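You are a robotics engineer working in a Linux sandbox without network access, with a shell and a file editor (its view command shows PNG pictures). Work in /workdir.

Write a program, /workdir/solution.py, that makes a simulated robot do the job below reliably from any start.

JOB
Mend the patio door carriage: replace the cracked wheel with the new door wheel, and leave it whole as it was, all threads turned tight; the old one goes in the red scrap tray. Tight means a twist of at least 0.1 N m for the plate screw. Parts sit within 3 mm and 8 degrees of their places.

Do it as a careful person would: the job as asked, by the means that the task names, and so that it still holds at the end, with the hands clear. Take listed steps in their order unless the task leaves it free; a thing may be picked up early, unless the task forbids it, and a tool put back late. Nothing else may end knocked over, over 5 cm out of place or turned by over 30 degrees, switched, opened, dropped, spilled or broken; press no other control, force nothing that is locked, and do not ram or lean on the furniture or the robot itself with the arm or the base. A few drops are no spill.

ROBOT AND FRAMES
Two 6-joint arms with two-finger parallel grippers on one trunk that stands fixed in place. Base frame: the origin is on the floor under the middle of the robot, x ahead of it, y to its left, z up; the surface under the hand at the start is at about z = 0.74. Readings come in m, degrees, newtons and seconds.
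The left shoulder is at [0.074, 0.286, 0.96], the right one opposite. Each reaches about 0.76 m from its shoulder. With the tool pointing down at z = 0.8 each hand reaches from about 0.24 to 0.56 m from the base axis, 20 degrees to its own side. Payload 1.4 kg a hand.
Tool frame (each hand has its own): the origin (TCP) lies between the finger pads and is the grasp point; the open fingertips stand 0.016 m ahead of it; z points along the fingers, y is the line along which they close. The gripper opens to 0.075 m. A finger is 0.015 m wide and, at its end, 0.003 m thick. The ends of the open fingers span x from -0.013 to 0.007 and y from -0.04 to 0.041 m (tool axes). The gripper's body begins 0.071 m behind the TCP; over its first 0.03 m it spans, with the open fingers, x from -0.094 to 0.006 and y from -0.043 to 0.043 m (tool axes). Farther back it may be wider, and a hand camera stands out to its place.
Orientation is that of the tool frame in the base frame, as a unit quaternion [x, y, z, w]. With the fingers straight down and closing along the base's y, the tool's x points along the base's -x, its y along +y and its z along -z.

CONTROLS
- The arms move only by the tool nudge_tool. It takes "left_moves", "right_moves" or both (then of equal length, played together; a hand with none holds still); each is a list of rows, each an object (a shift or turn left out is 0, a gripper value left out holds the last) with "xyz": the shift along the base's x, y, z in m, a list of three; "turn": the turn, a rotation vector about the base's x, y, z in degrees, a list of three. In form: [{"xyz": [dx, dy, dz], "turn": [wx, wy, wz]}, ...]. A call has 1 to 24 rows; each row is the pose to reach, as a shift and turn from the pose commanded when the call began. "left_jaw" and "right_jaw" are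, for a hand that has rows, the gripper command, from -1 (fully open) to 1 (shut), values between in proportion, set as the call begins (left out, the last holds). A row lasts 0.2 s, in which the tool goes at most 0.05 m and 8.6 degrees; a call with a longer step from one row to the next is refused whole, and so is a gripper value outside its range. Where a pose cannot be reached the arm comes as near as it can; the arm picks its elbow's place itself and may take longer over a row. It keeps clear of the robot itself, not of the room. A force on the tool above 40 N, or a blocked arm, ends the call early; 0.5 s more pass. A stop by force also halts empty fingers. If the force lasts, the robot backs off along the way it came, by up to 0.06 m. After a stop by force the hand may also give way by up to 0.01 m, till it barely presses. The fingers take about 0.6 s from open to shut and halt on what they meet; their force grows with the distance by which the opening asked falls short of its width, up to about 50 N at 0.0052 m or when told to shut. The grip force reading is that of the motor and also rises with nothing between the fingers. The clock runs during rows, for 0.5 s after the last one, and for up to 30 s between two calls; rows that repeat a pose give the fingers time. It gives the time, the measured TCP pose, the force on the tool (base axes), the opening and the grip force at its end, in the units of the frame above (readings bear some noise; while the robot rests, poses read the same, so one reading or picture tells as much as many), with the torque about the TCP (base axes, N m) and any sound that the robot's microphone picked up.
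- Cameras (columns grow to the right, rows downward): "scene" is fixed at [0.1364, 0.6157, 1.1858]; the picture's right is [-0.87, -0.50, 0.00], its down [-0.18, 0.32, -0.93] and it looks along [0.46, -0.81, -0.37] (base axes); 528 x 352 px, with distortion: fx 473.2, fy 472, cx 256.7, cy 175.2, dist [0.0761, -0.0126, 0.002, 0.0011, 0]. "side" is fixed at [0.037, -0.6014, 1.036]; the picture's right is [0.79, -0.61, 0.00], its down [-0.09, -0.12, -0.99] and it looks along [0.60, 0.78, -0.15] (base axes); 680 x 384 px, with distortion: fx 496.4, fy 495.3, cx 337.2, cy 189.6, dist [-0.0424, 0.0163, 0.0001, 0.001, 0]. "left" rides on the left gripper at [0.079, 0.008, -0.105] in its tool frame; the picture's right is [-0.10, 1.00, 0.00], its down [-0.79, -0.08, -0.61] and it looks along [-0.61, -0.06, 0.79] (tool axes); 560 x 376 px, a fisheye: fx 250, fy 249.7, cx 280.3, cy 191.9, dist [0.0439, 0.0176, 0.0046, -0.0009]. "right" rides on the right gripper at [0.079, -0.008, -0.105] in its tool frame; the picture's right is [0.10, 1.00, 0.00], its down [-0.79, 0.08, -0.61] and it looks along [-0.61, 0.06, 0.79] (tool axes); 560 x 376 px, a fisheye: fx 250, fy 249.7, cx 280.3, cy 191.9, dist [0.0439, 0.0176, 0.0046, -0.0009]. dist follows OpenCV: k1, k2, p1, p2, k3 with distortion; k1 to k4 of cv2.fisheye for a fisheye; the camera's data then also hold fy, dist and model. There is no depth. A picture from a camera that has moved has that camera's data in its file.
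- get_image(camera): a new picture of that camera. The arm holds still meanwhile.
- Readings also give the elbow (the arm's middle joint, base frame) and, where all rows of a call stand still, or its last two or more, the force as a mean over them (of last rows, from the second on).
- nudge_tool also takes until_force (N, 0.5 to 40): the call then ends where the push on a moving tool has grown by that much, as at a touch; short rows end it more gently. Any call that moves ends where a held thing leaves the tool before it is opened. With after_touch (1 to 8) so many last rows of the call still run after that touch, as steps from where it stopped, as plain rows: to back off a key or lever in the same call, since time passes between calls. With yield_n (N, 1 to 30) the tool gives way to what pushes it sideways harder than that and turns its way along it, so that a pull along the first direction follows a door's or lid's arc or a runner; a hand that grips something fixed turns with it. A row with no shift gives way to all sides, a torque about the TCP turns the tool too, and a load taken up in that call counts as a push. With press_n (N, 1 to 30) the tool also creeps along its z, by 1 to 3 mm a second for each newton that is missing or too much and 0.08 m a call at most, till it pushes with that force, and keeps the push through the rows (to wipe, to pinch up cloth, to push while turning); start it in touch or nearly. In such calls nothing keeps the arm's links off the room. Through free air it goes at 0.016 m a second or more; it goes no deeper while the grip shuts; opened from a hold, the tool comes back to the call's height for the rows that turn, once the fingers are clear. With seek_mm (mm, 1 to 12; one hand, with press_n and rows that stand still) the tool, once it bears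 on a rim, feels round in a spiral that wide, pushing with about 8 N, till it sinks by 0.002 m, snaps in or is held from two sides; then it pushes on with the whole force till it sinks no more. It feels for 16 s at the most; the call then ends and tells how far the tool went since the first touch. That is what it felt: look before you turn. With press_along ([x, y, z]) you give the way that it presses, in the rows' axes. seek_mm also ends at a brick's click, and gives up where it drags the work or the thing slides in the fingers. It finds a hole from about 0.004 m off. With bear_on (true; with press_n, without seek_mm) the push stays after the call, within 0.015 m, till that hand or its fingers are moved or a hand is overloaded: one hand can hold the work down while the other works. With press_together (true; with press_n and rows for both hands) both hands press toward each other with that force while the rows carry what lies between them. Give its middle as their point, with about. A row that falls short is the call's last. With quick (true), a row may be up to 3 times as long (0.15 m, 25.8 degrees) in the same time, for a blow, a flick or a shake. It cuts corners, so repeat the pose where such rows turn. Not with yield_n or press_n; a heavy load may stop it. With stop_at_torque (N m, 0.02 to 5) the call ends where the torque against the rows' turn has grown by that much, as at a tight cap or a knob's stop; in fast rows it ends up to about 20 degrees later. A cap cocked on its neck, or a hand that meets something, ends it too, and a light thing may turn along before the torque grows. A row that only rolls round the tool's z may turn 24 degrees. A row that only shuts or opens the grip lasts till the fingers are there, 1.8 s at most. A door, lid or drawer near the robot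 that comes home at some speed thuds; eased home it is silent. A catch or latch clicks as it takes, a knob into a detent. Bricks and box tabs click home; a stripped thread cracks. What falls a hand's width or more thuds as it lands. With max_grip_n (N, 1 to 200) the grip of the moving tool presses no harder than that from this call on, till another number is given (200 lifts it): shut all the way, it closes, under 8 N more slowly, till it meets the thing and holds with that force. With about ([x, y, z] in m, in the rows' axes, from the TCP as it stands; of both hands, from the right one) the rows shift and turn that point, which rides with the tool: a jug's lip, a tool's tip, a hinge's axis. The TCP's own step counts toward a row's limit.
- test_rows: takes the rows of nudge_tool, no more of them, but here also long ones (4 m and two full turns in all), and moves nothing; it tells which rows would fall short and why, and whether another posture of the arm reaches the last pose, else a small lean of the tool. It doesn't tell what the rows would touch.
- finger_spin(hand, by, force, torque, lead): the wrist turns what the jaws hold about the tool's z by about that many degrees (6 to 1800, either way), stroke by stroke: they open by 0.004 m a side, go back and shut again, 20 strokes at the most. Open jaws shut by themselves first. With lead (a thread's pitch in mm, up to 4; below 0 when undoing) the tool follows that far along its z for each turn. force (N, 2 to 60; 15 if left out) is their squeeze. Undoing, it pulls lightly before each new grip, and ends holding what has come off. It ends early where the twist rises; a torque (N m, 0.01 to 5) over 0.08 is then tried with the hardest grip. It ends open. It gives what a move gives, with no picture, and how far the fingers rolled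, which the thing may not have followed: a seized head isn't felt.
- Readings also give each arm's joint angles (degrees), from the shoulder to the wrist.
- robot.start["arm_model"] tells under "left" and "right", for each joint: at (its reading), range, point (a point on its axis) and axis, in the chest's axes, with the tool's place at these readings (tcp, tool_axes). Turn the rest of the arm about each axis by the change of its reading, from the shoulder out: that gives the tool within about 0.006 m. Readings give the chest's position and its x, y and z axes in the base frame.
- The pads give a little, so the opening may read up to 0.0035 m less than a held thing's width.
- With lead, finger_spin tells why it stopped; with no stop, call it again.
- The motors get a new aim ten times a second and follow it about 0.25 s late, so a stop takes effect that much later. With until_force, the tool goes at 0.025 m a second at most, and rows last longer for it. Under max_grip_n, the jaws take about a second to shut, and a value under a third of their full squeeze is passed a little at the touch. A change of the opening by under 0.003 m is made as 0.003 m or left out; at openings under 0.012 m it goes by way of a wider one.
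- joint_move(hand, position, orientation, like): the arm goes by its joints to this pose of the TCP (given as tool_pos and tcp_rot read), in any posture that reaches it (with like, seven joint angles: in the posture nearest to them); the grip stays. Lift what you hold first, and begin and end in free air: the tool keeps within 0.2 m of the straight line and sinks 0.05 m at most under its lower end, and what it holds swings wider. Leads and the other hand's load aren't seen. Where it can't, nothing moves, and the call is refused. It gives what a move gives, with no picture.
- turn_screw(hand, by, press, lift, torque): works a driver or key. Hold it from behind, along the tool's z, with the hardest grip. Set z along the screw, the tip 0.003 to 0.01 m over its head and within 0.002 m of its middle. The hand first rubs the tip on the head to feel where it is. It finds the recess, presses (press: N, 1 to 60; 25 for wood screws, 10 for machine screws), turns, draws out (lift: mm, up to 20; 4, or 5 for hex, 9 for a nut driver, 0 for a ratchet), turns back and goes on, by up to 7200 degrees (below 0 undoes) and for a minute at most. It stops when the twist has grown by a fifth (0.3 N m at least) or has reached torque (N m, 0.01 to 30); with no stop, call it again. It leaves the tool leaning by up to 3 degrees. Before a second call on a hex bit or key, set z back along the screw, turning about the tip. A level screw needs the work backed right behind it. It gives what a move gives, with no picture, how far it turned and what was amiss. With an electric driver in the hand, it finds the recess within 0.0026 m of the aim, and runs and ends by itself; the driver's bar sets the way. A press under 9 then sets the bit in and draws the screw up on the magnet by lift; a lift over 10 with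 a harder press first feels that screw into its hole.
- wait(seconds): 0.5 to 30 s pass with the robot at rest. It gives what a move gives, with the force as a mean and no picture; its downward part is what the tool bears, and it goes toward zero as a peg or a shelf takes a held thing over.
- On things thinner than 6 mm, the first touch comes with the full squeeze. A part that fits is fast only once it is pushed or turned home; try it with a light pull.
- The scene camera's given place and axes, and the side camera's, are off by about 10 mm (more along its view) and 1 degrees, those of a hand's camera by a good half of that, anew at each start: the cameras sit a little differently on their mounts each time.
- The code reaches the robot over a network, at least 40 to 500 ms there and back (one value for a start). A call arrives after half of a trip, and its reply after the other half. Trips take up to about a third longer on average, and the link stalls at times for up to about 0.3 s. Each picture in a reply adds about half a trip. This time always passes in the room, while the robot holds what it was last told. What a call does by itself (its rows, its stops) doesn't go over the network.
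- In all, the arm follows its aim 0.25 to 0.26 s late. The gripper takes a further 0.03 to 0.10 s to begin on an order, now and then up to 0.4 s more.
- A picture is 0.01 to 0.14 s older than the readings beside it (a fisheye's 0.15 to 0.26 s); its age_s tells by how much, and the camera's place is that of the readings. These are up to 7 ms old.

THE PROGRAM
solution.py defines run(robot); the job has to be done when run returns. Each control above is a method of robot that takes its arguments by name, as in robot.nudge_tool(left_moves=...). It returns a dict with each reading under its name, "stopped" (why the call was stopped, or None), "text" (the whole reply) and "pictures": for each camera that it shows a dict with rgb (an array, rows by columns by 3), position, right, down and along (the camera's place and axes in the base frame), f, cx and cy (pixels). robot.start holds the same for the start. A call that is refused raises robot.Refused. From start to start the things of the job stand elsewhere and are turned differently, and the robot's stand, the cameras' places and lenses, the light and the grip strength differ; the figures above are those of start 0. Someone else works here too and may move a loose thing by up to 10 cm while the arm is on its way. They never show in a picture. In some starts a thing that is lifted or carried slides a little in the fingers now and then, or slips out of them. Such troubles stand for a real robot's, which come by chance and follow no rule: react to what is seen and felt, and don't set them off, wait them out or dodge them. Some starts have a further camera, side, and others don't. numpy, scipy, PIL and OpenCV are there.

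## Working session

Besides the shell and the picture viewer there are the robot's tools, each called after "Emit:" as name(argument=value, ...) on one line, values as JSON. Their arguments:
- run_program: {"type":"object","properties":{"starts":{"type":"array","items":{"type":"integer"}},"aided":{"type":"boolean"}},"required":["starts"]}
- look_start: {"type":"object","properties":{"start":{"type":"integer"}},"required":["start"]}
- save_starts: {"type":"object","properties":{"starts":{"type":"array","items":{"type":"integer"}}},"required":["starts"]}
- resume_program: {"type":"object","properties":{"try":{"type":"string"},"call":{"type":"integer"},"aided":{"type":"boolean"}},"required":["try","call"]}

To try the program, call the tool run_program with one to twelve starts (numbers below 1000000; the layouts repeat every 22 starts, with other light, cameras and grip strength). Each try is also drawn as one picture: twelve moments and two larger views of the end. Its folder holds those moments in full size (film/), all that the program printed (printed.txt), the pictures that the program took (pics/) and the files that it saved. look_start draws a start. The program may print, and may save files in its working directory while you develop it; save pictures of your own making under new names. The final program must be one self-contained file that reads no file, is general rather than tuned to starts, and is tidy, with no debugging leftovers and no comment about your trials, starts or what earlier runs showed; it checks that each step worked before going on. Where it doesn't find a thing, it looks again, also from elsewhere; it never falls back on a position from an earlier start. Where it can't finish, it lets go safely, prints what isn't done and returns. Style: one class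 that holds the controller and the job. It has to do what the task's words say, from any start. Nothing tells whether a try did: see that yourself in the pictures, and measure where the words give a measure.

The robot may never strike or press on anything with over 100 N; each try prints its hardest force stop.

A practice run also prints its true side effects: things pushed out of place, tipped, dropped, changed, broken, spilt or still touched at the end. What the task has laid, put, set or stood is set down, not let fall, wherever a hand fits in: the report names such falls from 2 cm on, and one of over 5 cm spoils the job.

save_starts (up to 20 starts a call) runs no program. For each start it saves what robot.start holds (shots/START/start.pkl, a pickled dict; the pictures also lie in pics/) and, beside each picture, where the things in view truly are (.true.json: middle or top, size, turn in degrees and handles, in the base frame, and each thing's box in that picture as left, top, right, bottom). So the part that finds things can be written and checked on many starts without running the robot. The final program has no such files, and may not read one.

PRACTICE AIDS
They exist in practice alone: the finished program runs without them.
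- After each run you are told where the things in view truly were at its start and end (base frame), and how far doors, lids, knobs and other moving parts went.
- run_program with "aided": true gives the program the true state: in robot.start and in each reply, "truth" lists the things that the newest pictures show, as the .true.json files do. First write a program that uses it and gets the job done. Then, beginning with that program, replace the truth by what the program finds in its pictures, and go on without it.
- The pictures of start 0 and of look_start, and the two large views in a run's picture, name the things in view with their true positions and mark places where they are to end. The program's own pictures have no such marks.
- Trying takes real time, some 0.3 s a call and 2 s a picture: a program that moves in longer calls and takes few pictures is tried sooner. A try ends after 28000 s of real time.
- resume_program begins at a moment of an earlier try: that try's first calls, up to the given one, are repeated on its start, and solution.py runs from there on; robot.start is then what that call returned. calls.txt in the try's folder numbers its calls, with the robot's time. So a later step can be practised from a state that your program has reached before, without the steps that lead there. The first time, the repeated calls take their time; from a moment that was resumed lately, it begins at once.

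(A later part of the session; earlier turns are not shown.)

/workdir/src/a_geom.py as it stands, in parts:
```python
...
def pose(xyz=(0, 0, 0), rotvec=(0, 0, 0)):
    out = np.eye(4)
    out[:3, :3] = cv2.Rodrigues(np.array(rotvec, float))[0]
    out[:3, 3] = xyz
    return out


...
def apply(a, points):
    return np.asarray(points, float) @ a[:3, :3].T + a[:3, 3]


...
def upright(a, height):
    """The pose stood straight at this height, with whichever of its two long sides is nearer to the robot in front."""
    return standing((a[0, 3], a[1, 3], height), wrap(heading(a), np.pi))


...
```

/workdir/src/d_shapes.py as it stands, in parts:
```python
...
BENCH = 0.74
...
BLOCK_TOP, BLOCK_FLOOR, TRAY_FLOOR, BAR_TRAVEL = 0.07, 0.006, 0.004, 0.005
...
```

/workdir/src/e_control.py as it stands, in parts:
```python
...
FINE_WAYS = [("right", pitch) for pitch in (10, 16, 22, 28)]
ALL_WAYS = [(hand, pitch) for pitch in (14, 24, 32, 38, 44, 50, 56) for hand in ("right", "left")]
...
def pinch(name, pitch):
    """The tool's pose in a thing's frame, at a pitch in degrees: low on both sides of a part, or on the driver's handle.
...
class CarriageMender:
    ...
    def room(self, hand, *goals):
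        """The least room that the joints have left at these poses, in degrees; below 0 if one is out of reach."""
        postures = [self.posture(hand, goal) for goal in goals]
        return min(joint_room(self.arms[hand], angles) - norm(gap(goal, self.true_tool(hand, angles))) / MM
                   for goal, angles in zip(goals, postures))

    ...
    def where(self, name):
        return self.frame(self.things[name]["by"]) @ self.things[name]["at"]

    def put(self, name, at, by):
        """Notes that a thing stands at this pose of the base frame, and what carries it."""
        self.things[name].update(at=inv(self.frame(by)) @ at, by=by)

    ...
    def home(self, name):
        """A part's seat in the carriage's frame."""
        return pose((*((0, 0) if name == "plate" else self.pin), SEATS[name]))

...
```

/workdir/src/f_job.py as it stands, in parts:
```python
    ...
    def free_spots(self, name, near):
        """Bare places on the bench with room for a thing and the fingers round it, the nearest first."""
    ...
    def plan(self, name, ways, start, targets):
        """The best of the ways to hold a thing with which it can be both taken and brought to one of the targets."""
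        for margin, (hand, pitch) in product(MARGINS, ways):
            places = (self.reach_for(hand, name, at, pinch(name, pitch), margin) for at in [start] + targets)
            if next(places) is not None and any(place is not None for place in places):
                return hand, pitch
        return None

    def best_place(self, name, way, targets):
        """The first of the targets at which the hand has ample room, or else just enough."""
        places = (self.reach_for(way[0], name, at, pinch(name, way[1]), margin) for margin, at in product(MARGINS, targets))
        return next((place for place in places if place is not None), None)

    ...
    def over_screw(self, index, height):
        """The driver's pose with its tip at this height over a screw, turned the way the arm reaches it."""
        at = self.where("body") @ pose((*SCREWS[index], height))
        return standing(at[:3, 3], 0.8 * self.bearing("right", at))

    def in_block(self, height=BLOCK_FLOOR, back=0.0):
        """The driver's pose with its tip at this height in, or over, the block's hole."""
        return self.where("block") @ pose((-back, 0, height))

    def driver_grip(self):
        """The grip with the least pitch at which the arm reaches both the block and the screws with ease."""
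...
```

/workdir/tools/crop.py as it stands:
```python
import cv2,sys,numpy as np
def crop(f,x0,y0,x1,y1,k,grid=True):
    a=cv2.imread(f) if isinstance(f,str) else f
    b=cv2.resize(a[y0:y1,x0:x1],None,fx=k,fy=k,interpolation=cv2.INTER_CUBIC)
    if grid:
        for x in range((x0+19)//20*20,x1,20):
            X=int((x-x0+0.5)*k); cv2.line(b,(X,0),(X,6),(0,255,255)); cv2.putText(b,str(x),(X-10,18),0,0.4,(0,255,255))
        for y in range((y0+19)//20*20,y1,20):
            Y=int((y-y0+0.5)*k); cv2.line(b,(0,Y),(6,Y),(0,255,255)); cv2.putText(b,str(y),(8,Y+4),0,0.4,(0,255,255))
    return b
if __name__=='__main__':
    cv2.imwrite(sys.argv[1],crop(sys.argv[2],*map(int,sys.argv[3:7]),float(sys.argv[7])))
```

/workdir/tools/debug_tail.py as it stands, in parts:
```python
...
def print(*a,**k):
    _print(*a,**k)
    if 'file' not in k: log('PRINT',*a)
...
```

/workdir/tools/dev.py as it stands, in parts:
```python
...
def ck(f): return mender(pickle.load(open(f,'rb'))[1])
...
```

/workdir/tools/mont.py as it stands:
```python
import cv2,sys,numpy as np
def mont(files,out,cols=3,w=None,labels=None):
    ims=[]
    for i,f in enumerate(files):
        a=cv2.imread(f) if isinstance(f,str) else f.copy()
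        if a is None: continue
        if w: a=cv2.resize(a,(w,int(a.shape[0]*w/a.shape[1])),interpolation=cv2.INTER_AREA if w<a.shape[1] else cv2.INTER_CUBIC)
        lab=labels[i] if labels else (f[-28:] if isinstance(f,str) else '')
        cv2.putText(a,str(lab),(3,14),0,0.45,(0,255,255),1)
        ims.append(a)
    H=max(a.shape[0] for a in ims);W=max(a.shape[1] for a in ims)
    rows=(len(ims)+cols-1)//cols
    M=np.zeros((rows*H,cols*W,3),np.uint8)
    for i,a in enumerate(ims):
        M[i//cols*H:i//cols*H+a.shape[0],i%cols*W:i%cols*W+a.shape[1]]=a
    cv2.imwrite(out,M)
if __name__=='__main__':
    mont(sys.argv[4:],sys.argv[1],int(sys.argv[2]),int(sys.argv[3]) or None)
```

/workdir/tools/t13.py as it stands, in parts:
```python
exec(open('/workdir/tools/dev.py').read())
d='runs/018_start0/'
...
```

```bash
cd /workdir && sed -n 1,330p src/f_job.py
```

```text
    # ------------------------------------------------------------ getting to know the bench

    def calibrate(self, hand, poses):
        """Learns how the arm differs from its readings by looking at the carriage from several sides."""
        for _ in self.lookouts(hand):
            view = self.snap(hand)
            seems = self.spot([view], "stand")
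            if seems is not None and hand == "right":
                self.put("stand", upright(seems, BENCH), None)
            if seems is not None and self.sight(view, "stand", near=seems):
                break
        else:
            raise Unfinished("the carriage is nowhere to be seen")
        views = [view]
        for xyz, yaw, pitch in poses:
            goal = self.where("stand") @ hand_pose(xyz, yaw * DEG, pitch * DEG)
            self.travel(hand, self.within_reach(hand, goal))
            views.append(self.look(hand))
        return views

    def survey(self):
        """Finds the carriage and the other things, and sets both arms right."""
        for hand in HANDS:
            view = make_view(self.robot.start["pictures"][hand])
            for _ in self.lookouts(hand) if not self.find_seat(view, hand) else ():
                if self.find_seat(self.snap(hand), hand):
                    break
        far = standing((2, 0, 0))
        self.add("stand", far)
        self.add("body", np.eye(4), "stand")
        self.add("plate", pose((0, 0, PLATE_SEAT)), "body")
        for pin, wheel, spacer in zip(PINS, ("good wheel", "cracked wheel"), ("other spacer", "spacer")):
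            self.add(wheel, pose((*pin, WHEEL_SEAT)), "body")
            self.add(spacer, pose((*pin, SPACER_SEAT)), "body")
        views = self.calibrate("right", [((-0.17, -0.03, 0.29), 0, 0), ((-0.05, 0.04, 0.27), 30, 25)])
        for name in ("block", "tray", "new wheel", "leaflet"):
            self.add(name, far)
        self.add("driver", pose((0, 0, BLOCK_FLOOR)), "block")
        for name in ("block", "tray", "new wheel"):
            self.find(name, views=views)
        seems = self.spot(views, "leaflet")
        if seems is not None:
            self.put("leaflet", upright(seems, BENCH), None)
        grid = bench_grid(0, 0.01)
        for view in views:
            self.pose_view(view)
            self.bare |= in_sight(view, grid) & (colours(view, grid)["grey"] > 0.5)
        self.tell_wheels(self.inspect()[-1])
        self.calibrate("left", [((-0.1, 0.12, 0.16), -45, 55)])

    def tell_wheels(self, view):
        """The cracked wheel has yellowed. Notes which of the two pins it is on."""
        rim = circle(0, 0, 0.013, 0.0215, 60)["edges"][:, :3]
        rim = rim[rim[:, 0] < -0.012]
        good, cracked = (colours(view, apply(self.where(name), rim))["yellow"].mean()
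                         for name in ("good wheel", "cracked wheel"))
        log("yellow", good, cracked)
        if good > cracked:
            for a, b in (("good wheel", "cracked wheel"), ("other spacer", "spacer")):
                self.things[a]["at"], self.things[b]["at"] = self.things[b]["at"], self.things[a]["at"]
        self.pin = self.things["cracked wheel"]["at"][:2, 3]

    def free_spots(self, name, near):
        """Bare places on the bench with room for a thing and the fingers round it, the nearest first."""
        grid, out, taken = bench_grid(0, 0.01), [], list(self.used_spots)
        points = outer_points(KINDS[name]["shape"])
        places = grid[12:38:2, 10:-10:2].reshape(-1, 3)
        for xyz in places[np.argsort(norm(places[:, :2] - near[:2]))]:
            if any(norm((xyz - each)[:2]) < 0.03 for each in taken):
                continue
            for at in (standing(xyz, heading(self.where("stand"))) @ lie for lie in KINDS[name]["lies"]):
                covered = apply(at, points)
                cells = np.round((covered - grid[0, 0])[:, :2] / 0.01).astype(int).clip(0, np.array(self.bare.shape) - 1)
                if self.bare[tuple(cells.T)].mean() > 0.9 and all(
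                        distance(covered, thing["shape"], self.where(each)).min() > 0.035
                        for each, thing in self.things.items() if each != name):
                    out.append(at)
                    taken.append(xyz)
            if len(out) >= 16 * len(KINDS[name]["lies"]):
                break
        return out

    # ------------------------------------------------------------ carrying things

    def reach_for(self, hand, name, at, grip, margin):
        """The thing's pose at a place, turned, if it is round, so that the hand has room to grip it; or None."""
        places = [at]
        if len(KINDS[name]["half"]) == 1:
            easiest = heading(self.where("stand")) if at[2, 3] > BENCH + 0.01 else self.bearing(hand, at)
            places = [standing(at[:3, 3], easiest + turn * DEG) for turn in sorted(range(-70, 71, 10), key=abs)]
        for place in places:
            if self.clearance(hand, raised(place @ grip, 0.006), KINDS[name]["width"] + 0.016, name) > margin:
                room = self.room(hand, place @ grip, raised(place @ grip, 0.05))
                if room > 400 * margin:
                    return place
                if room < -25:
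                    break
        return None

    def plan(self, name, ways, start, targets):
        """The best of the ways to hold a thing with which it can be both taken and brought to one of the targets."""
        for margin, (hand, pitch) in product(MARGINS, ways):
            places = (self.reach_for(hand, name, at, pinch(name, pitch), margin) for at in [start] + targets)
            if next(places) is not None and any(place is not None for place in places):
                return hand, pitch
        return None

    def best_place(self, name, way, targets):
        """The first of the targets at which the hand has ample room, or else just enough."""
        places = (self.reach_for(way[0], name, at, pinch(name, way[1]), margin) for margin, at in product(MARGINS, targets))
        return next((place for place in places if place is not None), None)

    def take(self, name, way):
        hand, kind, grip, seated = way[0], KINDS[name], pinch(name, way[1]), self.things[name]["by"] == "body"
        self.make_way(hand)
        self.grip(hand, kind["width"] + 0.016)
        hover = 0.04 if name == "driver" else 0.022
        for height in (0.05, hover + 0.002, None):
            place = self.best_place(name, way, [self.where(name)])
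            if place is None:
                raise Trouble(f"there is no room to grip the {name}")
            if height:
                self.travel(hand, raised(place @ grip, height), exactly=True)
                view = self.look(hand)
                if seated:
                    self.find_body(view)
                elif not self.sight(view, name, kind["doubt"]):
                    raise Trouble(f"the {name} is not where it was", name)
        goal = place @ grip
        self.align(hand, raised(goal, hover), (0, 0, 0.016), 1.2 * MM)
        self.sink(hand, goal)
        log_truth(self, "at the " + name, fmt(gap(self.tool(hand), goal)))
        if abs(self.grip(hand, 0, kind["squeeze"]) - kind["width"]) > 3.5 * MM:
            self.grip(hand, kind["width"] + 0.016)
            raise Trouble(f"the fingers missed the {name}", name)
        slip = gap(inv(self.tool(hand)) @ goal, np.eye(4)) * (1, 0, 1, 0, 1, 0)
        self.things[name].update(at=moved(np.eye(4), slip) @ inv(grip), by=hand, way=way)
        rise = max(0.025, BENCH + PIN_TOP + 0.015 - place[2, 3]) if place[2, 3] > BENCH + 0.01 else 0.025
        self.move(hand, goal, raised(goal, rise), stride=0.007, load=kind["weight"])
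        log_truth(self, "lifted " + name, fmt(gap(self.tool(hand), raised(goal, rise))))
        self.find_held(self.look(hand))

    def carry(self, name, ways, targets):
        """Takes a thing up, and returns a target that the hand can bring it to.

        Where no one grip will do for both ends, the thing is laid down in front of the robot and taken anew.
        """
        thing = self.things[name]
        for _ in range(2):
            way = None if thing["way"] else self.plan(name, ways, self.where(name), targets)
            log("plan", name, way)
            if way:
                self.take(name, way)
            place = self.best_place(name, thing["way"], targets) if thing["way"] in ways else None
            if place is not None:
                return place
            spots = self.free_spots(name, np.array([0.37, -0.25] if name == "driver" else [0.39, 0.02]))
            self.lay_aside(name, [spot for spot in spots if self.plan(name, ways, spot, targets)])
        raise Unfinished(f"the {name} can't be brought to its place")

    def lay(self, name, place, on=None):
        """Sets a held thing down, on the bench or in the tray, and sees that it lies there."""
        thing = self.things[name]
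        hand = thing["by"]
        self.travel(hand, raised(place, 0.04) @ inv(thing["at"]), exactly=True)
        view = self.look(hand)
        self.find_held(view)
        if on:
            inside = inv(self.where(on)) @ place
            if not self.sight(view, on, ON_BENCH):
                raise Trouble(f"the {on} is not where it was", on)
            place = self.where(on) @ inside
        goal = place @ inv(thing["at"])
        self.align(hand, raised(goal, 0.035), within=2.5 * MM)
        self.sink(hand, goal, 0.008)
        self.move(hand, raised(goal, -0.002), load=0.0)
        log_truth(self, "laid " + name, fmt(gap(self.tool(hand), goal)))
        self.release(hand, on)
        self.put(name, pose(gap(self.tool(hand), goal)[:3] * (1, 1, 0)) @ place, on)
        self.move(hand, raised(goal, 0.05), stride=0.012)
        if not self.sight(self.look(hand), name, thing["doubt"]):
            raise Trouble(f"the {name} doesn't lie where it was put", name)

    def lay_aside(self, name, spots, ways=()):
        """Lays a thing on one of these spots of the bench."""
        way = self.things[name]["way"]
        if not way:
            plans = (self.plan(name, some, self.where(name), spots)
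                     for some in (ways, LYING_WAYS if name == "driver" else ALL_WAYS))
            way = next(filter(None, plans), None)
            log("plan aside", name, way, len(spots))
            if way:
                self.take(name, way)
        place = self.best_place(name, way, spots) if way else None
        if place is None:
            raise Unfinished(f"the {name} can't be brought within reach")
        self.used_spots.append((place @ inv(LYING) if name == "driver" else place)[:3, 3])
        self.lay(name, place)

    def take_off(self, name, offset):
        """Takes a part off the carriage and lays it near this place in the carriage's frame."""
        if self.things[name]["by"] is not None:
            self.lay_aside(name, self.free_spots(name, apply(self.where("stand"), offset)), FINE_WAYS)

    def scrap(self, name):
        inside = apply(inv(self.where("tray")), self.where(name)[:3, 3])
        if self.things[name]["way"] or (np.abs(inside) > (0.03, 0.042, 0.012)).any():
            places = [self.where("tray") @ pose((0, y, TRAY_FLOOR)) for y in (0, -0.015, 0.015)]
            self.lay(name, self.carry(name, ALL_WAYS, places), "tray")

    def seat_goal(self, name, turn, height, aside=(0, 0)):
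        """The tool's pose for a held part at this height over the carriage's base, above its seat or a little aside."""
        return self.where("body") @ standing((*(self.home(name)[:2, 3] + aside), height), turn) @ inv(self.things[name]["at"])

    def on_carriage(self, name):
        """A thing's place in the carriage's frame."""
        return (inv(self.where("body")) @ self.where(name))[:3, 3]

    def find_pin(self, name, turn):
        """Lowers a held part lightly, here and there round its pin, till it drops over that."""
        weight, drift = KINDS[name]["weight"], np.zeros(2)
        for count, aside in enumerate(SEARCH):
            if count:
                self.move("right", self.seat_goal(name, turn, PIN_TOP + 0.007, aside - drift), stride=0.004,
                          load=weight, wiggle=0.6)
            for push in (0, 0.6):
                self.move("right", self.seat_goal(name, turn, PIN_TOP - 0.003, aside - drift), stride=0.003,
                          load=weight - push, wiggle=0.6)
                log_truth(self, "seeking")
                if self.on_carriage(name)[2] < PIN_TOP - 0.0025:
                    return
            drift += 0.6 * ((self.on_carriage(name) - self.home(name)[:3, 3])[:2] - aside)
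        raise Trouble(f"the {name} doesn't find the pin")

    def slip_on(self, name):
        """Slips a part over its pin, or the plate over both, and sees that it sits on its seat."""
        thing, seat = self.things[name], SEATS[name]
        if thing["by"] == "body":
            return
        turn = heading(self.carry(name, FINE_WAYS, [self.where("body") @ self.home(name)])) - heading(self.where("body"))
        self.travel("right", self.seat_goal(name, turn, PIN_TOP + 0.022), exactly=True)
        for hover in (0.012, 0.005):
            view = self.look("right")
            self.find_body(view)
            self.find_held(view)
            self.align("right", self.seat_goal(name, turn, PIN_TOP + hover), thing["at"][:3, 3], hover / 6)
        log_truth(self, "over the pin")
        self.find_pin(name, turn)
        for push, wiggle in ((1.5, 0), (3, 0.3), (6, 0.4), (12, 0.4)):
            self.move("right", self.seat_goal(name, turn, seat), stride=0.005, load=thing["weight"] - push, wiggle=wiggle)
            log_truth(self, "pushed", self.state["right_wrist_force"])
            if self.on_carriage(name)[2] < seat + 0.7 * MM:
                break
        if self.on_carriage(name)[2] > seat + 2.5 * MM:
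            raise Trouble(f"the {name} doesn't go down over the pin")
        goal = self.seat_goal(name, turn, seat)
        self.move("right", goal, load=0.0)
        self.release("right", "body", 0.012)
        thing["at"] = self.home(name)
        self.move("right", raised(goal, 0.05), stride=0.008)
        view = self.look("right")
        self.find_body(view)
        seen = self.refine([view], name, spread(1.0, 1.0))
        log_truth(self, "seated " + name, fmt(gap(thing["at"], self.home(name))))
        if not seen or norm(gap(thing["at"], self.home(name))[:3]) > 2 * MM:
            raise Trouble(f"the {name} doesn't sit on its seat", name)
        thing["at"] = self.home(name)

    # ------------------------------------------------------------ the driver

    def over_screw(self, index, height):
        """The driver's pose with its tip at this height over a screw, turned the way the arm reaches it."""
        at = self.where("body") @ pose((*SCREWS[index], height))
        return standing(at[:3, 3], 0.8 * self.bearing("right", at))

    def in_block(self, height=BLOCK_FLOOR, back=0.0):
        """The driver's pose with its tip at this height in, or over, the block's hole."""
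        return self.where("block") @ pose((-back, 0, height))

    def driver_grip(self):
        """The grip with the least pitch at which the arm reaches both the block and the screws with ease."""
        places = [self.in_block(), self.in_block(BLOCK_TOP), self.over_screw(0, 0.06), self.over_screw(1, 0.06)]
        rooms = {pitch: self.room("right", *(at @ pinch("driver", pitch) for at in places)) for pitch in range(28, 57, 2)}
        pitch = max(rooms, key=lambda each: min(rooms[each], 4))
        if rooms[pitch] < -3:
            raise Unfinished("the driver is out of reach")
        return pinch("driver", pitch)

    def wield(self, at):
        """The tool's pose for the held driver at this pose, or leaning toward the robot if the arm is too short."""
        for lean in range(13):
            goal = at @ pose(rotvec=(0, -lean * DEG, 0)) @ inv(self.things["driver"]["at"])
            if not self.too_far("right", goal):
                break
        return goal

    def note_bar(self, way):
        self.bar, self.things["driver"]["shape"] = way, driver_shape(way)

    def see_driver(self, back, up):
        """Looks at the driver in its block, from this far behind and above the grip. The bar's red end marks its front."""
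        driver = self.things["driver"]
        self.travel("right", self.in_block(BLOCK_FLOOR + up, back) @ self.driver_grip(), exactly=True)
        view = self.look("right")
        if not self.sight(view, "block", ON_BENCH):
            raise Trouble("the block is not where it was", "block")
        if not self.refine([view], "driver", spread((1, 1, 0.3), (0.7, 0.7, 3)), widen=(1, 3)):
            raise Trouble("the driver is not seen in its block", "driver")
        turns, ends = turned(0, 90, 180, -90), [[(side * x, 0, 0.101) for x in (0.017, 0.02, 0.024)] for side in (-1, 1)]
        shown = [colours(view, apply(self.where("driver") @ turn, ends)) for turn in turns]
        merits = [each["red"][0].mean() + each["green"][1].mean() for each in shown]
        log("faces", np.round(merits, 2))
        driver["at"] = driver["at"] @ turns[np.argmax(merits + np.array([0.25, 0, 0, 0]))]

    def turn_driver(self):
        """Turns the driver in its block by one stroke toward the way that the block faces."""
        driver, middle = self.things["driver"], self.bearing("right", self.where("block"))

        def goal(yaw, pitch):
            return standing(self.where("driver")[:3, 3], middle + yaw) @ pinch("driver", pitch)

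        wanted = -heading(driver["at"])
        slack = 10 * DEG * np.sign(wanted)
        faces = wrap(heading(self.where("driver")) - middle + slack, 90 * DEG) - slack
        start, end = np.clip([faces, faces + wanted], -45 * DEG, 45 * DEG)
        pitch = max(range(36, 91, 6), key=lambda each: min(self.room("right", goal(start, each), goal(end, each)), 4))
        log("turn driver", np.degrees([wanted, faces, start, end]), pitch)
        self.travel("right", goal(start, pitch) @ pose((0, 0, -0.06)), exactly=True)
        if not self.sight(self.look("right"), "driver"):
```

```bash
cd /workdir && sed -n 330,620p src/f_job.py; cat tools/debug_tail.py tools/dev.py tools/build.sh exp/full.py
```

```text
        if not self.sight(self.look("right"), "driver"):
            raise Trouble("the driver is not seen in its block")
        self.settle("right", goal(start, pitch), wiggle=0.6)
        self.grip("right", 0, 15)
        self.move("right", *(goal(yaw, pitch) for yaw in np.linspace(start, end, 7)))
        self.grip("right", OPEN)
        self.move("right", goal(end, pitch) @ pose((0, 0, -0.06)))
        driver["at"] = standing((0, 0, BLOCK_FLOOR), end - faces - wanted)

    def take_driver(self):
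        if self.held("right") == "driver" and not self.things["driver"]["way"]:
            return
        self.stow_driver()
        self.see_driver(0.055, 0.02)
        goal = self.where("driver") @ self.driver_grip()
        self.settle("right", goal, wiggle=0.6)
        if abs(self.grip("right", 0) - KINDS["driver"]["width"]) > 3 * MM:
            self.grip("right", OPEN)
            self.move("right", goal @ pose((0, 0, -0.06)))
            raise Trouble("the fingers missed the driver")
        self.put("driver", self.where("driver"), "right")
        clear = self.wield(raised(self.where("driver"), BLOCK_TOP + 0.012))
        self.move("right", self.tool("right"), clear, stride=0.012, load=KINDS["driver"]["weight"])
        log_truth(self, "lifted driver")

    def side_pose(self, point):
        """A pose from which the left hand's camera sees the driver from the side, with its tip at this point."""
        for away in (0.11, 0.15, 0.2, 0.25, 0.3, 0.35):
            for yaw in (-75, -62, -50):
                goal = standing((*point[:2], 0.9), yaw * DEG) @ hand_pose((-away, 0, 0), 0, 55 * DEG)
                if self.room("left", goal) > 2:
                    return goal
        return None

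    def watch_driver(self, work):
        """Returns the place of the held driver's tip in the frame of the work, as both hands' cameras see it."""
        goal = self.side_pose(self.where("driver")[:3, 3])
        if goal is not None and norm(gap(goal, self.tool("left"))[:3]) > 0.06:
            self.travel("left", goal)
        views = [self.look(hand) for hand in HANDS]
        for view, doubt in zip(views, (ON_BENCH / 4, None)):
            if work == "block" and self.edges_shown(view, work) > 40:
                self.sight(view, work, doubt)
        if not self.refine(views, "driver", spread(2, 1), self.tool("right")[:3, 3], (1, 3)):
            raise Trouble("the driver can't be made out in the hand")
        log_truth(self, "watched")
        return (inv(self.where(work)) @ self.where("driver"))[:3, 3]

    def steer(self, work, at, within):
        """Brings the held driver to a pose in the frame of the work, till both hands' cameras see its tip there."""
        for _ in range(4):
            self.watch_driver(work)
            goal = self.wield(self.where(work) @ at)
            if not self.align("right", goal, self.things["driver"]["at"][:3, 3], within):
                return

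    def insert_driver(self):
        """Stands the held driver in its block."""
        self.make_way("right")
        self.travel("right", self.in_block(BLOCK_TOP + 0.02, 0.07) @ self.driver_grip(), exactly=True)
        view = self.look("right")
        self.find_held(view)
        if not self.sight(view, "block", ON_BENCH):
            raise Trouble("the block is not where it was", "block")
        self.travel("right", self.wield(self.in_block(BLOCK_TOP + 0.016)), exactly=True)
        self.steer("block", pose((0, 0, BLOCK_TOP + 0.007)), 1.5 * MM)
        self.move("right", self.wield(self.in_block(BLOCK_TOP - 0.016)), stride=0.006)
        tip = self.watch_driver("block")
        log("in the block", np.round(tip / MM, 1))
        if tip[2] > BLOCK_TOP - 0.006 or norm(tip[:2]) > 0.007:
            raise Trouble("the driver doesn't go into its hole")
        self.make_way("right")
        self.move("right", self.wield(self.in_block(BLOCK_FLOOR + 0.002)), stride=0.012)
        self.move("right", self.wield(self.in_block()), load=0.0)
        self.release("right", "block", OPEN)
        self.things["driver"]["at"] = standing((0, 0, BLOCK_FLOOR), heading(self.things["driver"]["at"]))
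        self.move("right", self.tool("right") @ pose((0, 0, -0.05)))

    def stow_driver(self):
        """Sees to it that the driver stands in its block, facing the robot, even if it has fallen."""
        driver = self.things["driver"]
        if driver["by"] is None or driver["way"]:
            self.carry("driver", RIGHTING_WAYS, [self.in_block(BLOCK_TOP)])
        if driver["by"] == "right":
            self.insert_driver()
        self.make_way("right")
        self.grip("right", OPEN)
        for _ in range(5):
            self.see_driver(0.1, 0.035)
            log_truth(self, "stowed", round(heading(driver["at"]) / DEG))
            if abs(heading(driver["at"])) < 15 * DEG:
                return
            self.turn_driver()
        raise Trouble("the driver doesn't turn in its block")

    def bar_shows(self, view):
        """Which way the bar is set, by the coloured end that stands far out; 0 if neither does."""
        ends = apply(self.where("driver"), [[(side * x, 0.004, 0.1025) for x in (0.0235, 0.025, 0.0265)] for side in (-1, 1)])
        red, green = (colours(view, end)[colour].mean() for end, colour in zip(ends, ("red", "green")))
        log("bar", red, green)
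        return 0 if abs(red - green) < 0.3 else UNDO if green > red else TIGHTEN

    def set_bar(self, way):
        """The left hand squeezes the driver's bar over: red end in to undo, green end in to tighten."""
        driver = self.things["driver"]
        shown = standing((0.43, -0.03, 1.03), 20 * DEG) @ pose(rotvec=(25 * DEG, 0, 0)) @ pose((0, 0, -0.164))
        self.travel("right", shown @ inv(driver["at"]), exactly=True)
        self.find_held(self.snap("right"))
        in_hand = driver["at"]
        self.note_bar(None)
        self.grip("left", OPEN)
        self.move("left", self.where("driver") @ bar_pinch(way, 0.13))
        try:
            for force in (6, 15, 30, None):
                self.settle("left", self.where("driver") @ bar_pinch(way, 0.05))
                view = self.snap("left")
                if not self.refine([view], "driver", spread(3, 1.5), self.tool("right")[:3, 3], (1, 3)):
                    raise Trouble("the left hand can't make out the driver")
                if self.bar_shows(view) == way:
                    self.note_bar(way)
                    return
                if force:
                    self.align("left", self.where("driver") @ bar_pinch(way, 0.045), within=1.5 * MM)
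                    self.move("left", self.where("driver") @ bar_pinch(way, 0), stride=0.01)
                    log_truth(self, "at the bar")
                    self.grip("left", 0, force)
                    log_truth(self, "pinched", self.width("left"))
                    self.grip("left", OPEN)
                    self.move("left", self.where("driver") @ bar_pinch(way, 0.04), stride=0.015)
            raise Trouble("the bar doesn't go over")
        finally:
            self.move("left", self.where("driver") @ bar_pinch(way, 0.13))
            driver["at"] = in_hand
            self.make_way("right")

    def bit_goal(self, index, height, back=0.0, turn=0.0):
        """The tool's pose for the bit at this height over where it sits in a tight screw."""
        return self.wield(self.over_screw(index, HEAD_TOP - RECESS + height) @ standing((-back, 0, 0), turn))

    def bit(self, index):
        """How far the bit is from where it sits in a tight screw."""
        return self.on_carriage("driver") - (*SCREWS[index], HEAD_TOP - RECESS)

    def set_bit(self, index):
        """Sets the bit lightly in a screw's recess."""
        rise = self.screw_rise[index]
        self.make_way("right")
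        self.travel("right", self.bit_goal(index, 0.032, 0.06), exactly=True)
        view = self.look("right")
        self.find_body(view)
        self.find_held(view)
        self.travel("right", self.bit_goal(index, rise + 0.016), exactly=True)
        self.steer("body", inv(self.where("body")) @ self.over_screw(index, HEAD_TOP - RECESS + rise + 0.0065), 1.0 * MM)
        log_truth(self, "over the screw")
        self.move("right", self.bit_goal(index, rise - 0.0005), stride=0.003)
        log_truth(self, "down")
        self.move("right", self.bit_goal(index, rise), load=KINDS["driver"]["weight"] - 2.5)
        log_truth(self, "set in")
        self.watch_driver("body")
        if norm(self.bit(index)[:2]) > 2.2 * MM:
            raise Trouble("the bit missed the recess")

    def draw_bit(self, index, way):
        """Takes the bit out of a screw. After tightening it is wedged till the twist is taken off it."""
        height = self.bit(index)[2]
        for turn in (4, 2, 6, 0, 8) if way == TIGHTEN else (0,):
            self.move("right", self.bit_goal(index, height, turn=turn * DEG), load=KINDS["driver"]["weight"] - 1)
            self.move("right", self.bit_goal(index, height + 0.008, turn=turn * DEG), stride=0.004,
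                      load=KINDS["driver"]["weight"], wiggle=0.5 if way == TIGHTEN else 0)
            log_truth(self, "drawn", turn, self.state["right_torque"], self.state["right_wrist_force"])
            if self.bit(index)[2] > height + 0.004:
                break
        self.move("right", self.bit_goal(index, 0.03), stride=0.008)

    def turn_screw(self, index, way):
        """Presses on a screw, which makes the driver run, till the screw is out of its thread or the clutch trips."""
        self.set_bit(index)
        self.move("right", self.bit_goal(index, THREAD / 2), load=KINDS["driver"]["weight"] - 14)
        track, tripped, steady = [], False, False
        while len(track) < 20 and not tripped and not steady:
            track.append(self.bit(index))
            log_truth(self, "running", self.state["right_torque"], self.state["right_wrist_force"])
            tripped = way == TIGHTEN and "click" in self.state["text"]
            steady = len(track) > 5 and np.ptp(track[-4 if way == UNDO else -6:], axis=0).max() < 0.6 * MM
            if norm((track[-1] - track[0])[:2]) > 3 * MM:
                break
            self.pause(0.5)
        tight = tripped or self.state["right_torque"][2] > 0.15
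        self.move("right", self.bit_goal(index, track[-1][2] + 0.001), load=KINDS["driver"]["weight"] - 2)
        try:
            self.watch_driver("body")
            end = self.bit(index)
            log_truth(self, "eased", np.round(end / MM, 1), tripped, steady, tight)
        finally:
            self.draw_bit(index, way)
        log_truth(self, "off the screw")
        done = steady and end[2] > 0.4 * THREAD if way == UNDO else tight and end[2] < 0.4 * THREAD
        if not done or norm(end[:2]) > 2.7 * MM:
            raise Trouble("the screw didn't go all the way")
        self.screw_rise[index] = THREAD if way == UNDO else 0.0

    def turn_screws(self, way):
        """Undoes or tightens both screws. After trouble with one of them, the other comes first."""
        self.take_driver()
        if self.bar != way:
            self.set_bar(way)
        for index in list(self.screw_order):
            if (self.screw_rise[index] > 0) == (way == TIGHTEN):
                self.screw_order = [1 - index, index]
                self.turn_screw(index, way)
        self.screw_order = [0, 1]

    # ------------------------------------------------------------ the job

    def take_stock(self):
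        """Looks whether the loose things still stand where they did."""
        next(self.lookouts("right"))
        view = self.look("right")
        for name in ("block", "tray", "new wheel"):
            if self.edges_shown(view, name) > 40 and not self.sight(view, name, ON_BENCH):
                self.find(name, views=[view])

    def back_off(self):
        """Lifts both hands off the work."""
        for hand in HANDS:
            name, here = self.held(hand), self.tool(hand)
            self.load[hand] = KINDS[name]["weight"] if name else 0.0
            if (self.where(name) if name else here)[2, 3] < BENCH + 0.08:
                self.move(hand, here, self.within_reach(hand, raised(here, 0.035)), stride=0.01)

    def park(self):
        for hand in HANDS:
            self.make_way(hand)

    def attempt(self, step, *arguments):
        trouble = None
        for _ in range(8):
            try:
                if trouble:
                    self.back_off()
                    if trouble.lost:
                        self.find_again(trouble.lost)
                return step(*arguments)
            except Trouble as error:
                print(f"Trying again: {error}.")
                trouble = error
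        raise Unfinished(str(trouble))

    def steps(self):
        return [("find the carriage and the things round it", self.survey),
                ("undo the plate's screws", self.turn_screws, UNDO),
                ("put the driver down", self.stow_driver),
                ("look over the bench", self.take_stock),
                ("take the plate off", self.take_off, "plate", (-0.12, -0.02, 0)),
                ("take the spacer off", self.take_off, "spacer", (-0.1, 0.13, 0)),
                ("scrap the cracked wheel", self.scrap, "cracked wheel"),
                ("fit the new wheel", self.slip_on, "new wheel"),
                ("fit the spacer", self.slip_on, "spacer"),
                ("fit the plate", self.slip_on, "plate"),
                ("tighten the plate's screws", self.turn_screws, TIGHTEN),
                ("put the driver back", self.stow_driver),
                ("take the hands away", self.park)]

    def let_go(self):
        """Puts down whatever the hands hold, as well as can be, and takes them away."""
        steps = [(self.back_off,)]
        for name in filter(None, map(self.held, HANDS)):
            steps.append((self.stow_driver,) if name == "driver" else
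                         (self.lay_aside, name, self.free_spots(name, self.where(name)[:3, 3])))
        for step in steps + [(self.park,)]:
            try:
                self.attempt(*step)
            except (Unfinished, self.robot.Refused) as error:
                print(f"While letting go: {error}.")

    def work(self):
        steps = self.steps()
        for count, (_, *step) in enumerate(steps):
            try:
                self.attempt(*step)
            except (Unfinished, self.robot.Refused) as error:
                print(f"Stopping: {error}. Not done: {', '.join(each[0] for each in steps[count:-1])}.")
                self.let_go()
                return
        print("The carriage is mended.")


def run(robot):
    CarriageMender(robot).work()


import pickle, base64, zlib, traceback, time
np.set_printoptions(precision=4,suppress=True,linewidth=200)
def fmt(g): return np.round(np.r_[g[:3]/MM,g[3:]/DEG],1).tolist()
_log=open('log.txt','w')
def log(*a): print(*a,file=_log,flush=True)
_print=print
def print(*a,**k):
    _print(*a,**k)
    if 'file' not in k: log('PRINT',*a)
class Counted:
    def __init__(s,robot,n=0): s.r=robot; s.n=n; s.start=robot.start; s.Refused=robot.Refused; s.last=robot.start; s.truth=robot.start.get('truth',[])
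    def __getattr__(s,k):
        f=getattr(s.r,k)
        def g(**a):
            out=f(**a); s.n+=1; s.last=out; s.truth=out.get('truth',[])
            return out
        return g
def _state(m): 
    d={k:v for k,v in m.__dict__.items() if k not in('robot',)}
    d['state']={k:v for k,v in d['state'].items() if k!='pictures'}
    d['things']={n:{k:v for k,v in t.items() if k in('at','by','way') or (n,k)==('driver','shape')} for n,t in d['things'].items()}
    return d
def checkpoint(m,name):
    pickle.dump((m.robot.n,_state(m)),open(f'ck_{name}.pkl','wb')); log('=== checkpoint',name,'call',m.robot.n,'clock',m.state['clock'],'cpu',round(time.process_time()))
def restore(robot):
    n,d=pickle.loads(zlib.decompress(base64.b64decode(CK)))
    m=CarriageMender.__new__(CarriageMender); m.__dict__.update(d); m.robot=Counted(robot,n)
    m.things={n:dict(KINDS[n],**t) for n,t in m.things.items()}
    m.__dict__.setdefault('used_spots',[])
    return m
def log_view(m,view):
    log('snap',view['hand'],'v_%d'%m.robot.n)
    pickle.dump(({k:v for k,v in view.items() if k not in('edge maps','image','screens')},_state(m)),open(f'v_{m.robot.n}.pkl','wb'))
def tail(m):
    import re
    L=[l for l in m.state['text'].split('\n') if not re.match(r'(clock|left_|right_|chest |(left|right) joints allow)',l)]
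    return ' '.join(L)[:200]
def log_play(m,hand,rows,options):
    log('      play',m.robot.n,hand,len(rows),fmt(gap(m.command(hand,m.angles[hand]),m.sent[hand])),m.state[hand+'_wrist_force'],m.width(hand),m.state['stopped'] or '',options or '',tail(m))
def log_truth(m,what,*a):
    est=''
    for h in HANDS:
        n=m.held(h)
        if n: est+=f' {n}@{np.round(apply(inv(m.where("body")),m.where(n)[:3,3])/MM,1).tolist()}'
    log('>>',what,*a,est,tail(m))
    T=m.robot.truth
    b=[t for t in T if t['name']=='carriage body']
    if b: m.body_truth=np.array(b[0]['centre'][:2]+[BENCH])
    o=getattr(m,'body_truth',np.zeros(3))
    skip=('leaflet','red scrap tray','electric cross screwdriver')
    if T: log('      T',' | '.join(f"{t['name'][-7:] if t['name'][:3]!='way' else 'bar'} {np.round((np.array(t.get('pivot',t.get('centre')))-o)/MM).astype(int).tolist()} {t.get('tilt',t.get('now'))}" for t in T if t['name'] not in skip and 'centre' in t))
def develop(robot,first=None,last=99):
    if 'CK' in globals(): m=restore(robot); first=m.next_step if first is None else first
    else:
        m=CarriageMender(Counted(robot)); first=0
    try:
        for i,(what,*step) in list(enumerate(m.steps()))[first:last]:
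            log('#####',i,what); m.attempt(*step); m.next_step=i+1; checkpoint(m,'%02d'%(i+1))
            if i==0:
                for n in ('stand','block','tray','new wheel','leaflet'): log(n,m.where(n)[:3,3],round(heading(m.where(n))/DEG))
    except Exception as e:
        print(traceback.format_exc()[-400:] if not isinstance(e,Unfinished) else 'Unfinished: %s'%e)
    return m
import sys,glob,json,pickle,time,os
_fs=sorted(glob.glob('/workdir/src/[a-y]_*.py'))
exec(''.join(open(f).read() for f in _fs))
np.set_printoptions(precision=4,suppress=True,linewidth=170)
sys.path.insert(0,'/workdir/tools')
from mont import mont
from crop import crop
def load(f):
    d=json.load(open(f[:-4]+'.json')); d['rgb']=cv2.imread(f)[...,::-1].copy(); d['file']=f
    return make_view(d)
def draw(view,items,k=3,roi=None,pad=15,col=(0,255,0)):
    pts=[project(view,apply(at,visible_edges(view,sh,at)[0])) for sh,at in items]
    allp=np.vstack(pts+[np.zeros((0,2))])
    H,W=view['rgb'].shape[:2]
    if roi is None:
        roi=(0,0,W,H) if not len(allp) else (int(max(0,allp[:,0].min()-pad)),int(max(0,allp[:,1].min()-pad)),int(min(W,allp[:,0].max()+pad)),int(min(H,allp[:,1].max()+pad)))
    if k>20: k=min(k/(roi[2]-roi[0]),0.75*k/(roi[3]-roi[1]))
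    b=crop(np.ascontiguousarray(view['rgb'][...,::-1]),*roi,k)
    for i,p in enumerate(pts):
        for u in p:
            cv2.circle(b,tuple(np.round(((u-roi[:2]+0.5)*k-0.5)*16).astype(int).tolist()),16,[col,(255,0,255),(0,255,255),(255,255,0)][i%4],-1,cv2.LINE_AA,4)
    return b
def fmt(g): return np.round(np.r_[g[:3]/MM,g[3:]/DEG],2)
def bundle(make,D,views,ats,free,iters=6,doubt=None,reach=2,shared=False,quiet=False):
    """refine dims D[free] and per-view (or shared) poses"""
    D=dict(D); ats=[a.copy() for a in ats]
    nv=1 if shared else len(views)
    P=np.linalg.inv(spread(20,10) if doubt is None else doubt)
    for it in range(iters):
        sh=make(D); shs=[make({**D,k:D[k]+1e-7}) for k in free]
        n=len(free)+6*nv; H=np.zeros((n,n)); g=np.zeros(n); res=[]
        for i,(v,at) in enumerate(zip(views,ats)):
            j=0 if shared else i
            eye=v['pose'][:3,3]; le=apply(inv(at),eye)
            E=edge_points(sh,le); pts=apply(at,E[:,:3]); keep=in_sight(v,pts)&~hidden(eye,pts,sh,at)
            if keep.sum()<3: continue
            pts=pts[keep]; u=project(v,pts); t=unit(project(v,pts+1e-5*E[keep,3:]@at[:3,:3].T)-u); nn=t[:,::-1]*(1,-1)
            off,w=find_edges(v,u,nn,reach); w=w/(1+(off/(0.4*reach))**2)**2
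            J=np.zeros((len(u),n))
            for a,s2 in enumerate(shs):
                E2=edge_points(s2,le)
                if len(E2)==len(E): J[:,a]=((project(v,apply(at,E2[keep,:3]))-u)*nn).sum(1)/1e-7
            for a in range(6):
                J[:,len(free)+6*j+a]=((project(v,apply(twist(1e-6*np.eye(6)[a],at[:3,3]),pts))-u)*nn).sum(1)/1e-6
            H+=J.T@(J*w[:,None]); g+=J.T@(w*off); res.append((w*off**2).sum()/w.sum())
        for j in range(nv): H[len(free)+6*j:len(free)+6*j+6,len(free)+6*j:len(free)+6*j+6]+=P
        H[np.arange(len(free)),np.arange(len(free))]+=1/.005**2
        x=np.linalg.solve(H,g)
        for a,k in enumerate(free): D[k]+=x[a]
        for i in range(len(views)):
            j=0 if shared else i
            ats[i]=moved(ats[i],x[len(free)+6*j:len(free)+6*j+6])
    sd=np.sqrt(np.diag(np.linalg.inv(H)))
    if not quiet: print('rms',round(float(np.sqrt(np.mean(res))),3),' '.join(f'{k}={D[k]*1000:.2f}({sd[a]*1000:.2f})' for a,k in enumerate(free)))
    return D,ats
def layout(s):
    th={}
    for k in (s,s+22,s-22):
        for f in glob.glob(f'/workdir/shots/{k}/pics/*.true.json'):
            for t in json.load(open(f))['things']:
                n=t['name']
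                if n=='door wheel' and t['centre'][2]<0.755: n='new'
                th[n]=t
    return th
def mender(d):
    m=CarriageMender.__new__(CarriageMender); m.__dict__.update(d); m.things={n:{**KINDS[n],'way':None,**t} for n,t in m.things.items()}; m.__dict__.setdefault('used_spots',[]); return m
def kept(f):
    v,d=pickle.load(open(f,'rb')); v['image']=cv2.GaussianBlur(np.asarray(v['rgb'],np.float32),(0,0),0.6); m=mender(d); m.pose_view(v); return v,m
def ck(f): return mender(pickle.load(open(f,'rb'))[1])
def log(*a): print(*a)
def log_view(*a): pass
#!/bin/bash
# usage: build.sh experiment.py [checkpoint.pkl]
cd /workdir; cat src/[a-y]_*.py tools/debug_tail.py "$1" > solution.py
if [ -n "$2" ]; then python3 - "$2" >> solution.py <<'EOP'
import sys,zlib,base64,pickle
b=open(sys.argv[1],'rb').read()
print("\nCK=%r"%base64.b64encode(zlib.compress(b)))
print('resume at call',pickle.loads(b)[0],file=sys.stderr)
EOP
fi
python3 -m py_compile solution.py
def run(robot):
    develop(robot,None,LAST)
LAST=16
```

```bash
cd /workdir && ls runs | tr '\n' ' ' | cut -c1-3000; echo; ls runs/028_*/ck_01.pkl runs/031_*/ck_01.pkl | tr '\n' ' '; ls exp | tr '\n' ' '; nproc
```

```text
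003_start0 004_start0 005_start0 006_start0 007_start8 008_start0 009_start0 010_start0 011_start0 012_start0 013_start0 014_start0 015_start0 016_start0 017_start0 018_start0 019_start0 020_start0 021_start0 022_start0 023_start0 024_start0 025_start0 026_start1 026_start2 026_start3 026_start4 026_start5 026_start6 027_start17 027_start3 027_start4 027_start5 027_start6 027_start9 028_start1 028_start17 028_start3 028_start4 028_start5 028_start6 029_start6 030_start17 031_start10 031_start11 031_start12 031_start13 031_start14 031_start15 031_start16 031_start18 031_start20 031_start21 031_start7 031_start9 032_start18 033_start18 

runs/028_start1/ck_01.pkl runs/028_start17/ck_01.pkl runs/028_start3/ck_01.pkl runs/028_start4/ck_01.pkl runs/028_start5/ck_01.pkl runs/028_start6/ck_01.pkl runs/031_start10/ck_01.pkl runs/031_start11/ck_01.pkl runs/031_start12/ck_01.pkl runs/031_start13/ck_01.pkl runs/031_start14/ck_01.pkl runs/031_start15/ck_01.pkl runs/031_start16/ck_01.pkl runs/031_start18/ck_01.pkl runs/031_start20/ck_01.pkl runs/031_start21/ck_01.pkl runs/031_start7/ck_01.pkl runs/031_start9/ck_01.pkl e1.py e10.py e11.py e12.py e13.py e14.py e2.py e3.py e4.py e5.py e6.py e7.py e8.py e9.py full.py 2
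```

```bash
cd /workdir && cat > tools/plan_check.py <<'EOF'
exec(open('/workdir/tools/dev.py').read())
def log(*a): pass
files=sys.argv[1:] or sorted(glob.glob('/workdir/runs/028_*/ck_01.pkl')+glob.glob('/workdir/runs/031_*/ck_01.pkl'),key=lambda f:int(f.split('start')[1].split('/')[0]))
for f in files:
    t0=time.process_time()
    m=ck(f); m.put('block',upright(m.where('block'),BENCH),None)
    out=[f.split('/')[-2]]
    try:
        g=m.driver_grip()
        pitch=[p for p in range(28,57,2) if np.allclose(g,pinch('driver',p))][0]
        out.append(f"drv {pitch} rooms {[round(m.room('right',at@g)) for at in (m.in_block(),m.in_block(BLOCK_TOP),m.over_screw(0,.06),m.over_screw(1,.06))]}")
    except Unfinished as e: out.append(str(e))
    for name,off in (('plate',(-0.12,-0.02,0)),('spacer',(-0.1,0.13,0))):
        spots=m.free_spots(name,apply(m.where('stand'),off))
        way=m.plan(name,FINE_WAYS,m.where(name),spots)
        place=m.best_place(name,way,spots) if way else None
        out.append(f"{name} {way} {None if place is None else place[:2,3].round(2)}")
        if place is not None: m.put(name,place,None); m.used_spots.append(place[:3,3])
    def carry(name,ways,targets):
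        way=m.plan(name,ways,m.where(name),targets)
        if way: return str(way)
        spots=[s for s in m.free_spots(name,np.array([0.39,0.02])) if m.plan(name,ways,s,targets)]
        way=m.plan(name,ALL_WAYS,m.where(name),spots)
        return f'relay {len(spots)} {way}'
    places=[m.where("tray") @ pose((0, y, TRAY_FLOOR)) for y in (0, -0.015, 0.015)]
    out.append('scrap '+carry('cracked wheel',ALL_WAYS,places)); m.put('cracked wheel',places[0],'tray')
    out.append('new '+carry('new wheel',FINE_WAYS,[m.where('body')@m.home('new wheel')])+str(m.where('new wheel')[:2,3].round(3)))
    print(' | '.join(out),round(time.process_time()-t0),flush=True)
EOF
python3 tools/plan_check.py
```

```text
028_start1 | drv 28 rooms [26, 20, 25, 9] | plate ('right', 10) [ 0.38 -0.06] | spacer ('right', 10) [0.4 0.1] | scrap ('left', 32) | new ('right', 10)[ 0.356 -0.231] 1
028_start3 | drv 42 rooms [13, 5, 22, 22] | plate ('right', 10) [ 0.36 -0.12] | spacer ('right', 10) [0.38 0.04] | scrap ('left', 32) | new relay 6 ('right', 32)[ 0.575 -0.002] 4
028_start4 | drv 28 rooms [15, 6, 18, 10] | plate ('right', 10) [ 0.42 -0.22] | spacer ('right', 10) [ 0.44 -0.06] | scrap ('right', 50) | new relay 16 None[ 0.696 -0.212] 3
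028_start5 | drv 32 rooms [27, 23, 25, 6] | plate ('right', 10) [ 0.36 -0.2 ] | spacer ('right', 16) [0.38 0.08] | scrap ('left', 14) | new ('right', 16)[ 0.345 -0.026] 1
028_start6 | drv 32 rooms [25, 25, 26, 7] | plate ('right', 10) [ 0.36 -0.06] | spacer ('right', 16) [0.34 0.1 ] | scrap ('left', 14) | new relay 9 ('left', 44)[ 0.649 -0.013] 4
031_start7 | drv 32 rooms [15, 6, 19, 25] | plate ('right', 10) [ 0.32 -0.2 ] | spacer ('right', 10) [ 0.34 -0.04] | scrap ('right', 24) | new ('right', 16)[ 0.586 -0.101] 1
031_start9 | drv 28 rooms [24, 18, 22, 5] | plate ('right', 10) [ 0.34 -0.26] | spacer ('right', 10) [ 0.34 -0.02] | scrap ('right', 14) | new ('right', 10)[ 0.364 -0.095] 1
031_start10 | drv 32 rooms [16, 7, 24, 18] | plate ('right', 10) [ 0.44 -0.2 ] | spacer ('right', 10) [ 0.46 -0.04] | scrap ('right', 32) | new ('right', 28)[ 0.654 -0.13 ] 1
031_start11 | drv 34 rooms [15, 7, 26, 17] | plate ('right', 10) [ 0.38 -0.1 ] | spacer ('right', 10) [0.4  0.06] | scrap ('left', 44) | new ('right', 22)[0.497 0.094] 1
031_start12 | drv 28 rooms [19, 11, 25, 9] | plate ('right', 10) [ 0.38 -0.12] | spacer ('right', 10) [0.38 0.04] | scrap ('left', 24) | new relay 7 ('right', 44)[ 0.631 -0.014] 4
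031_start13 | drv 28 rooms [23, 16, 25, 9] | plate ('right', 10) [ 0.38 -0.16] | spacer ('right', 10) [0.38 0.08] | scrap ('left', 32) | new ('right', 10)[0.388 0.005] 1
031_start14 | drv 28 rooms [25, 18, 25, 10] | plate ('right', 10) [ 0.38 -0.28] | spacer ('right', 10) [0.4  0.04] | scrap ('left', 32) | new ('right', 10)[ 0.36  -0.107] 1
031_start15 | drv 30 rooms [15, 21, 25, 4] | plate ('right', 10) [ 0.32 -0.06] | spacer ('right', 10) [0.4  0.08] | scrap ('left', 24) | new ('right', 10)[ 0.409 -0.029] 1
031_start16 | drv 38 rooms [16, 22, 27, 6] | plate ('right', 16) [ 0.32 -0.14] | spacer ('right', 22) [0.4  0.16] | scrap ('left', 32) | new ('right', 22)[0.372 0.018] 1
028_start17 | drv 44 rooms [13, 4, 23, 28] | plate ('right', 10) [ 0.38 -0.2 ] | spacer ('right', 10) [ 0.42 -0.04] | scrap ('right', 14) | new ('right', 10)[ 0.473 -0.153] 1
031_start18 | drv 28 rooms [16, 7, 27, 19] | plate ('right', 10) [ 0.4 -0.1] | spacer ('right', 10) [0.4  0.06] | scrap ('right', 38) | new ('right', 10)[ 0.406 -0.269] 1
031_start20 | drv 38 rooms [28, 22, 27, 5] | plate ('right', 16) [ 0.36 -0.02] | spacer ('right', 22) [0.38 0.14] | scrap ('left', 32) | new relay 7 ('left', 14)[0.508 0.186] 4
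031_start21 | drv 28 rooms [24, 17, 25, 10] | plate ('right', 10) [ 0.38 -0.1 ] | spacer ('right', 10) [0.38 0.06] | scrap ('left', 24) | new relay 10 ('right', 44)[ 0.655 -0.05 ] 3
```

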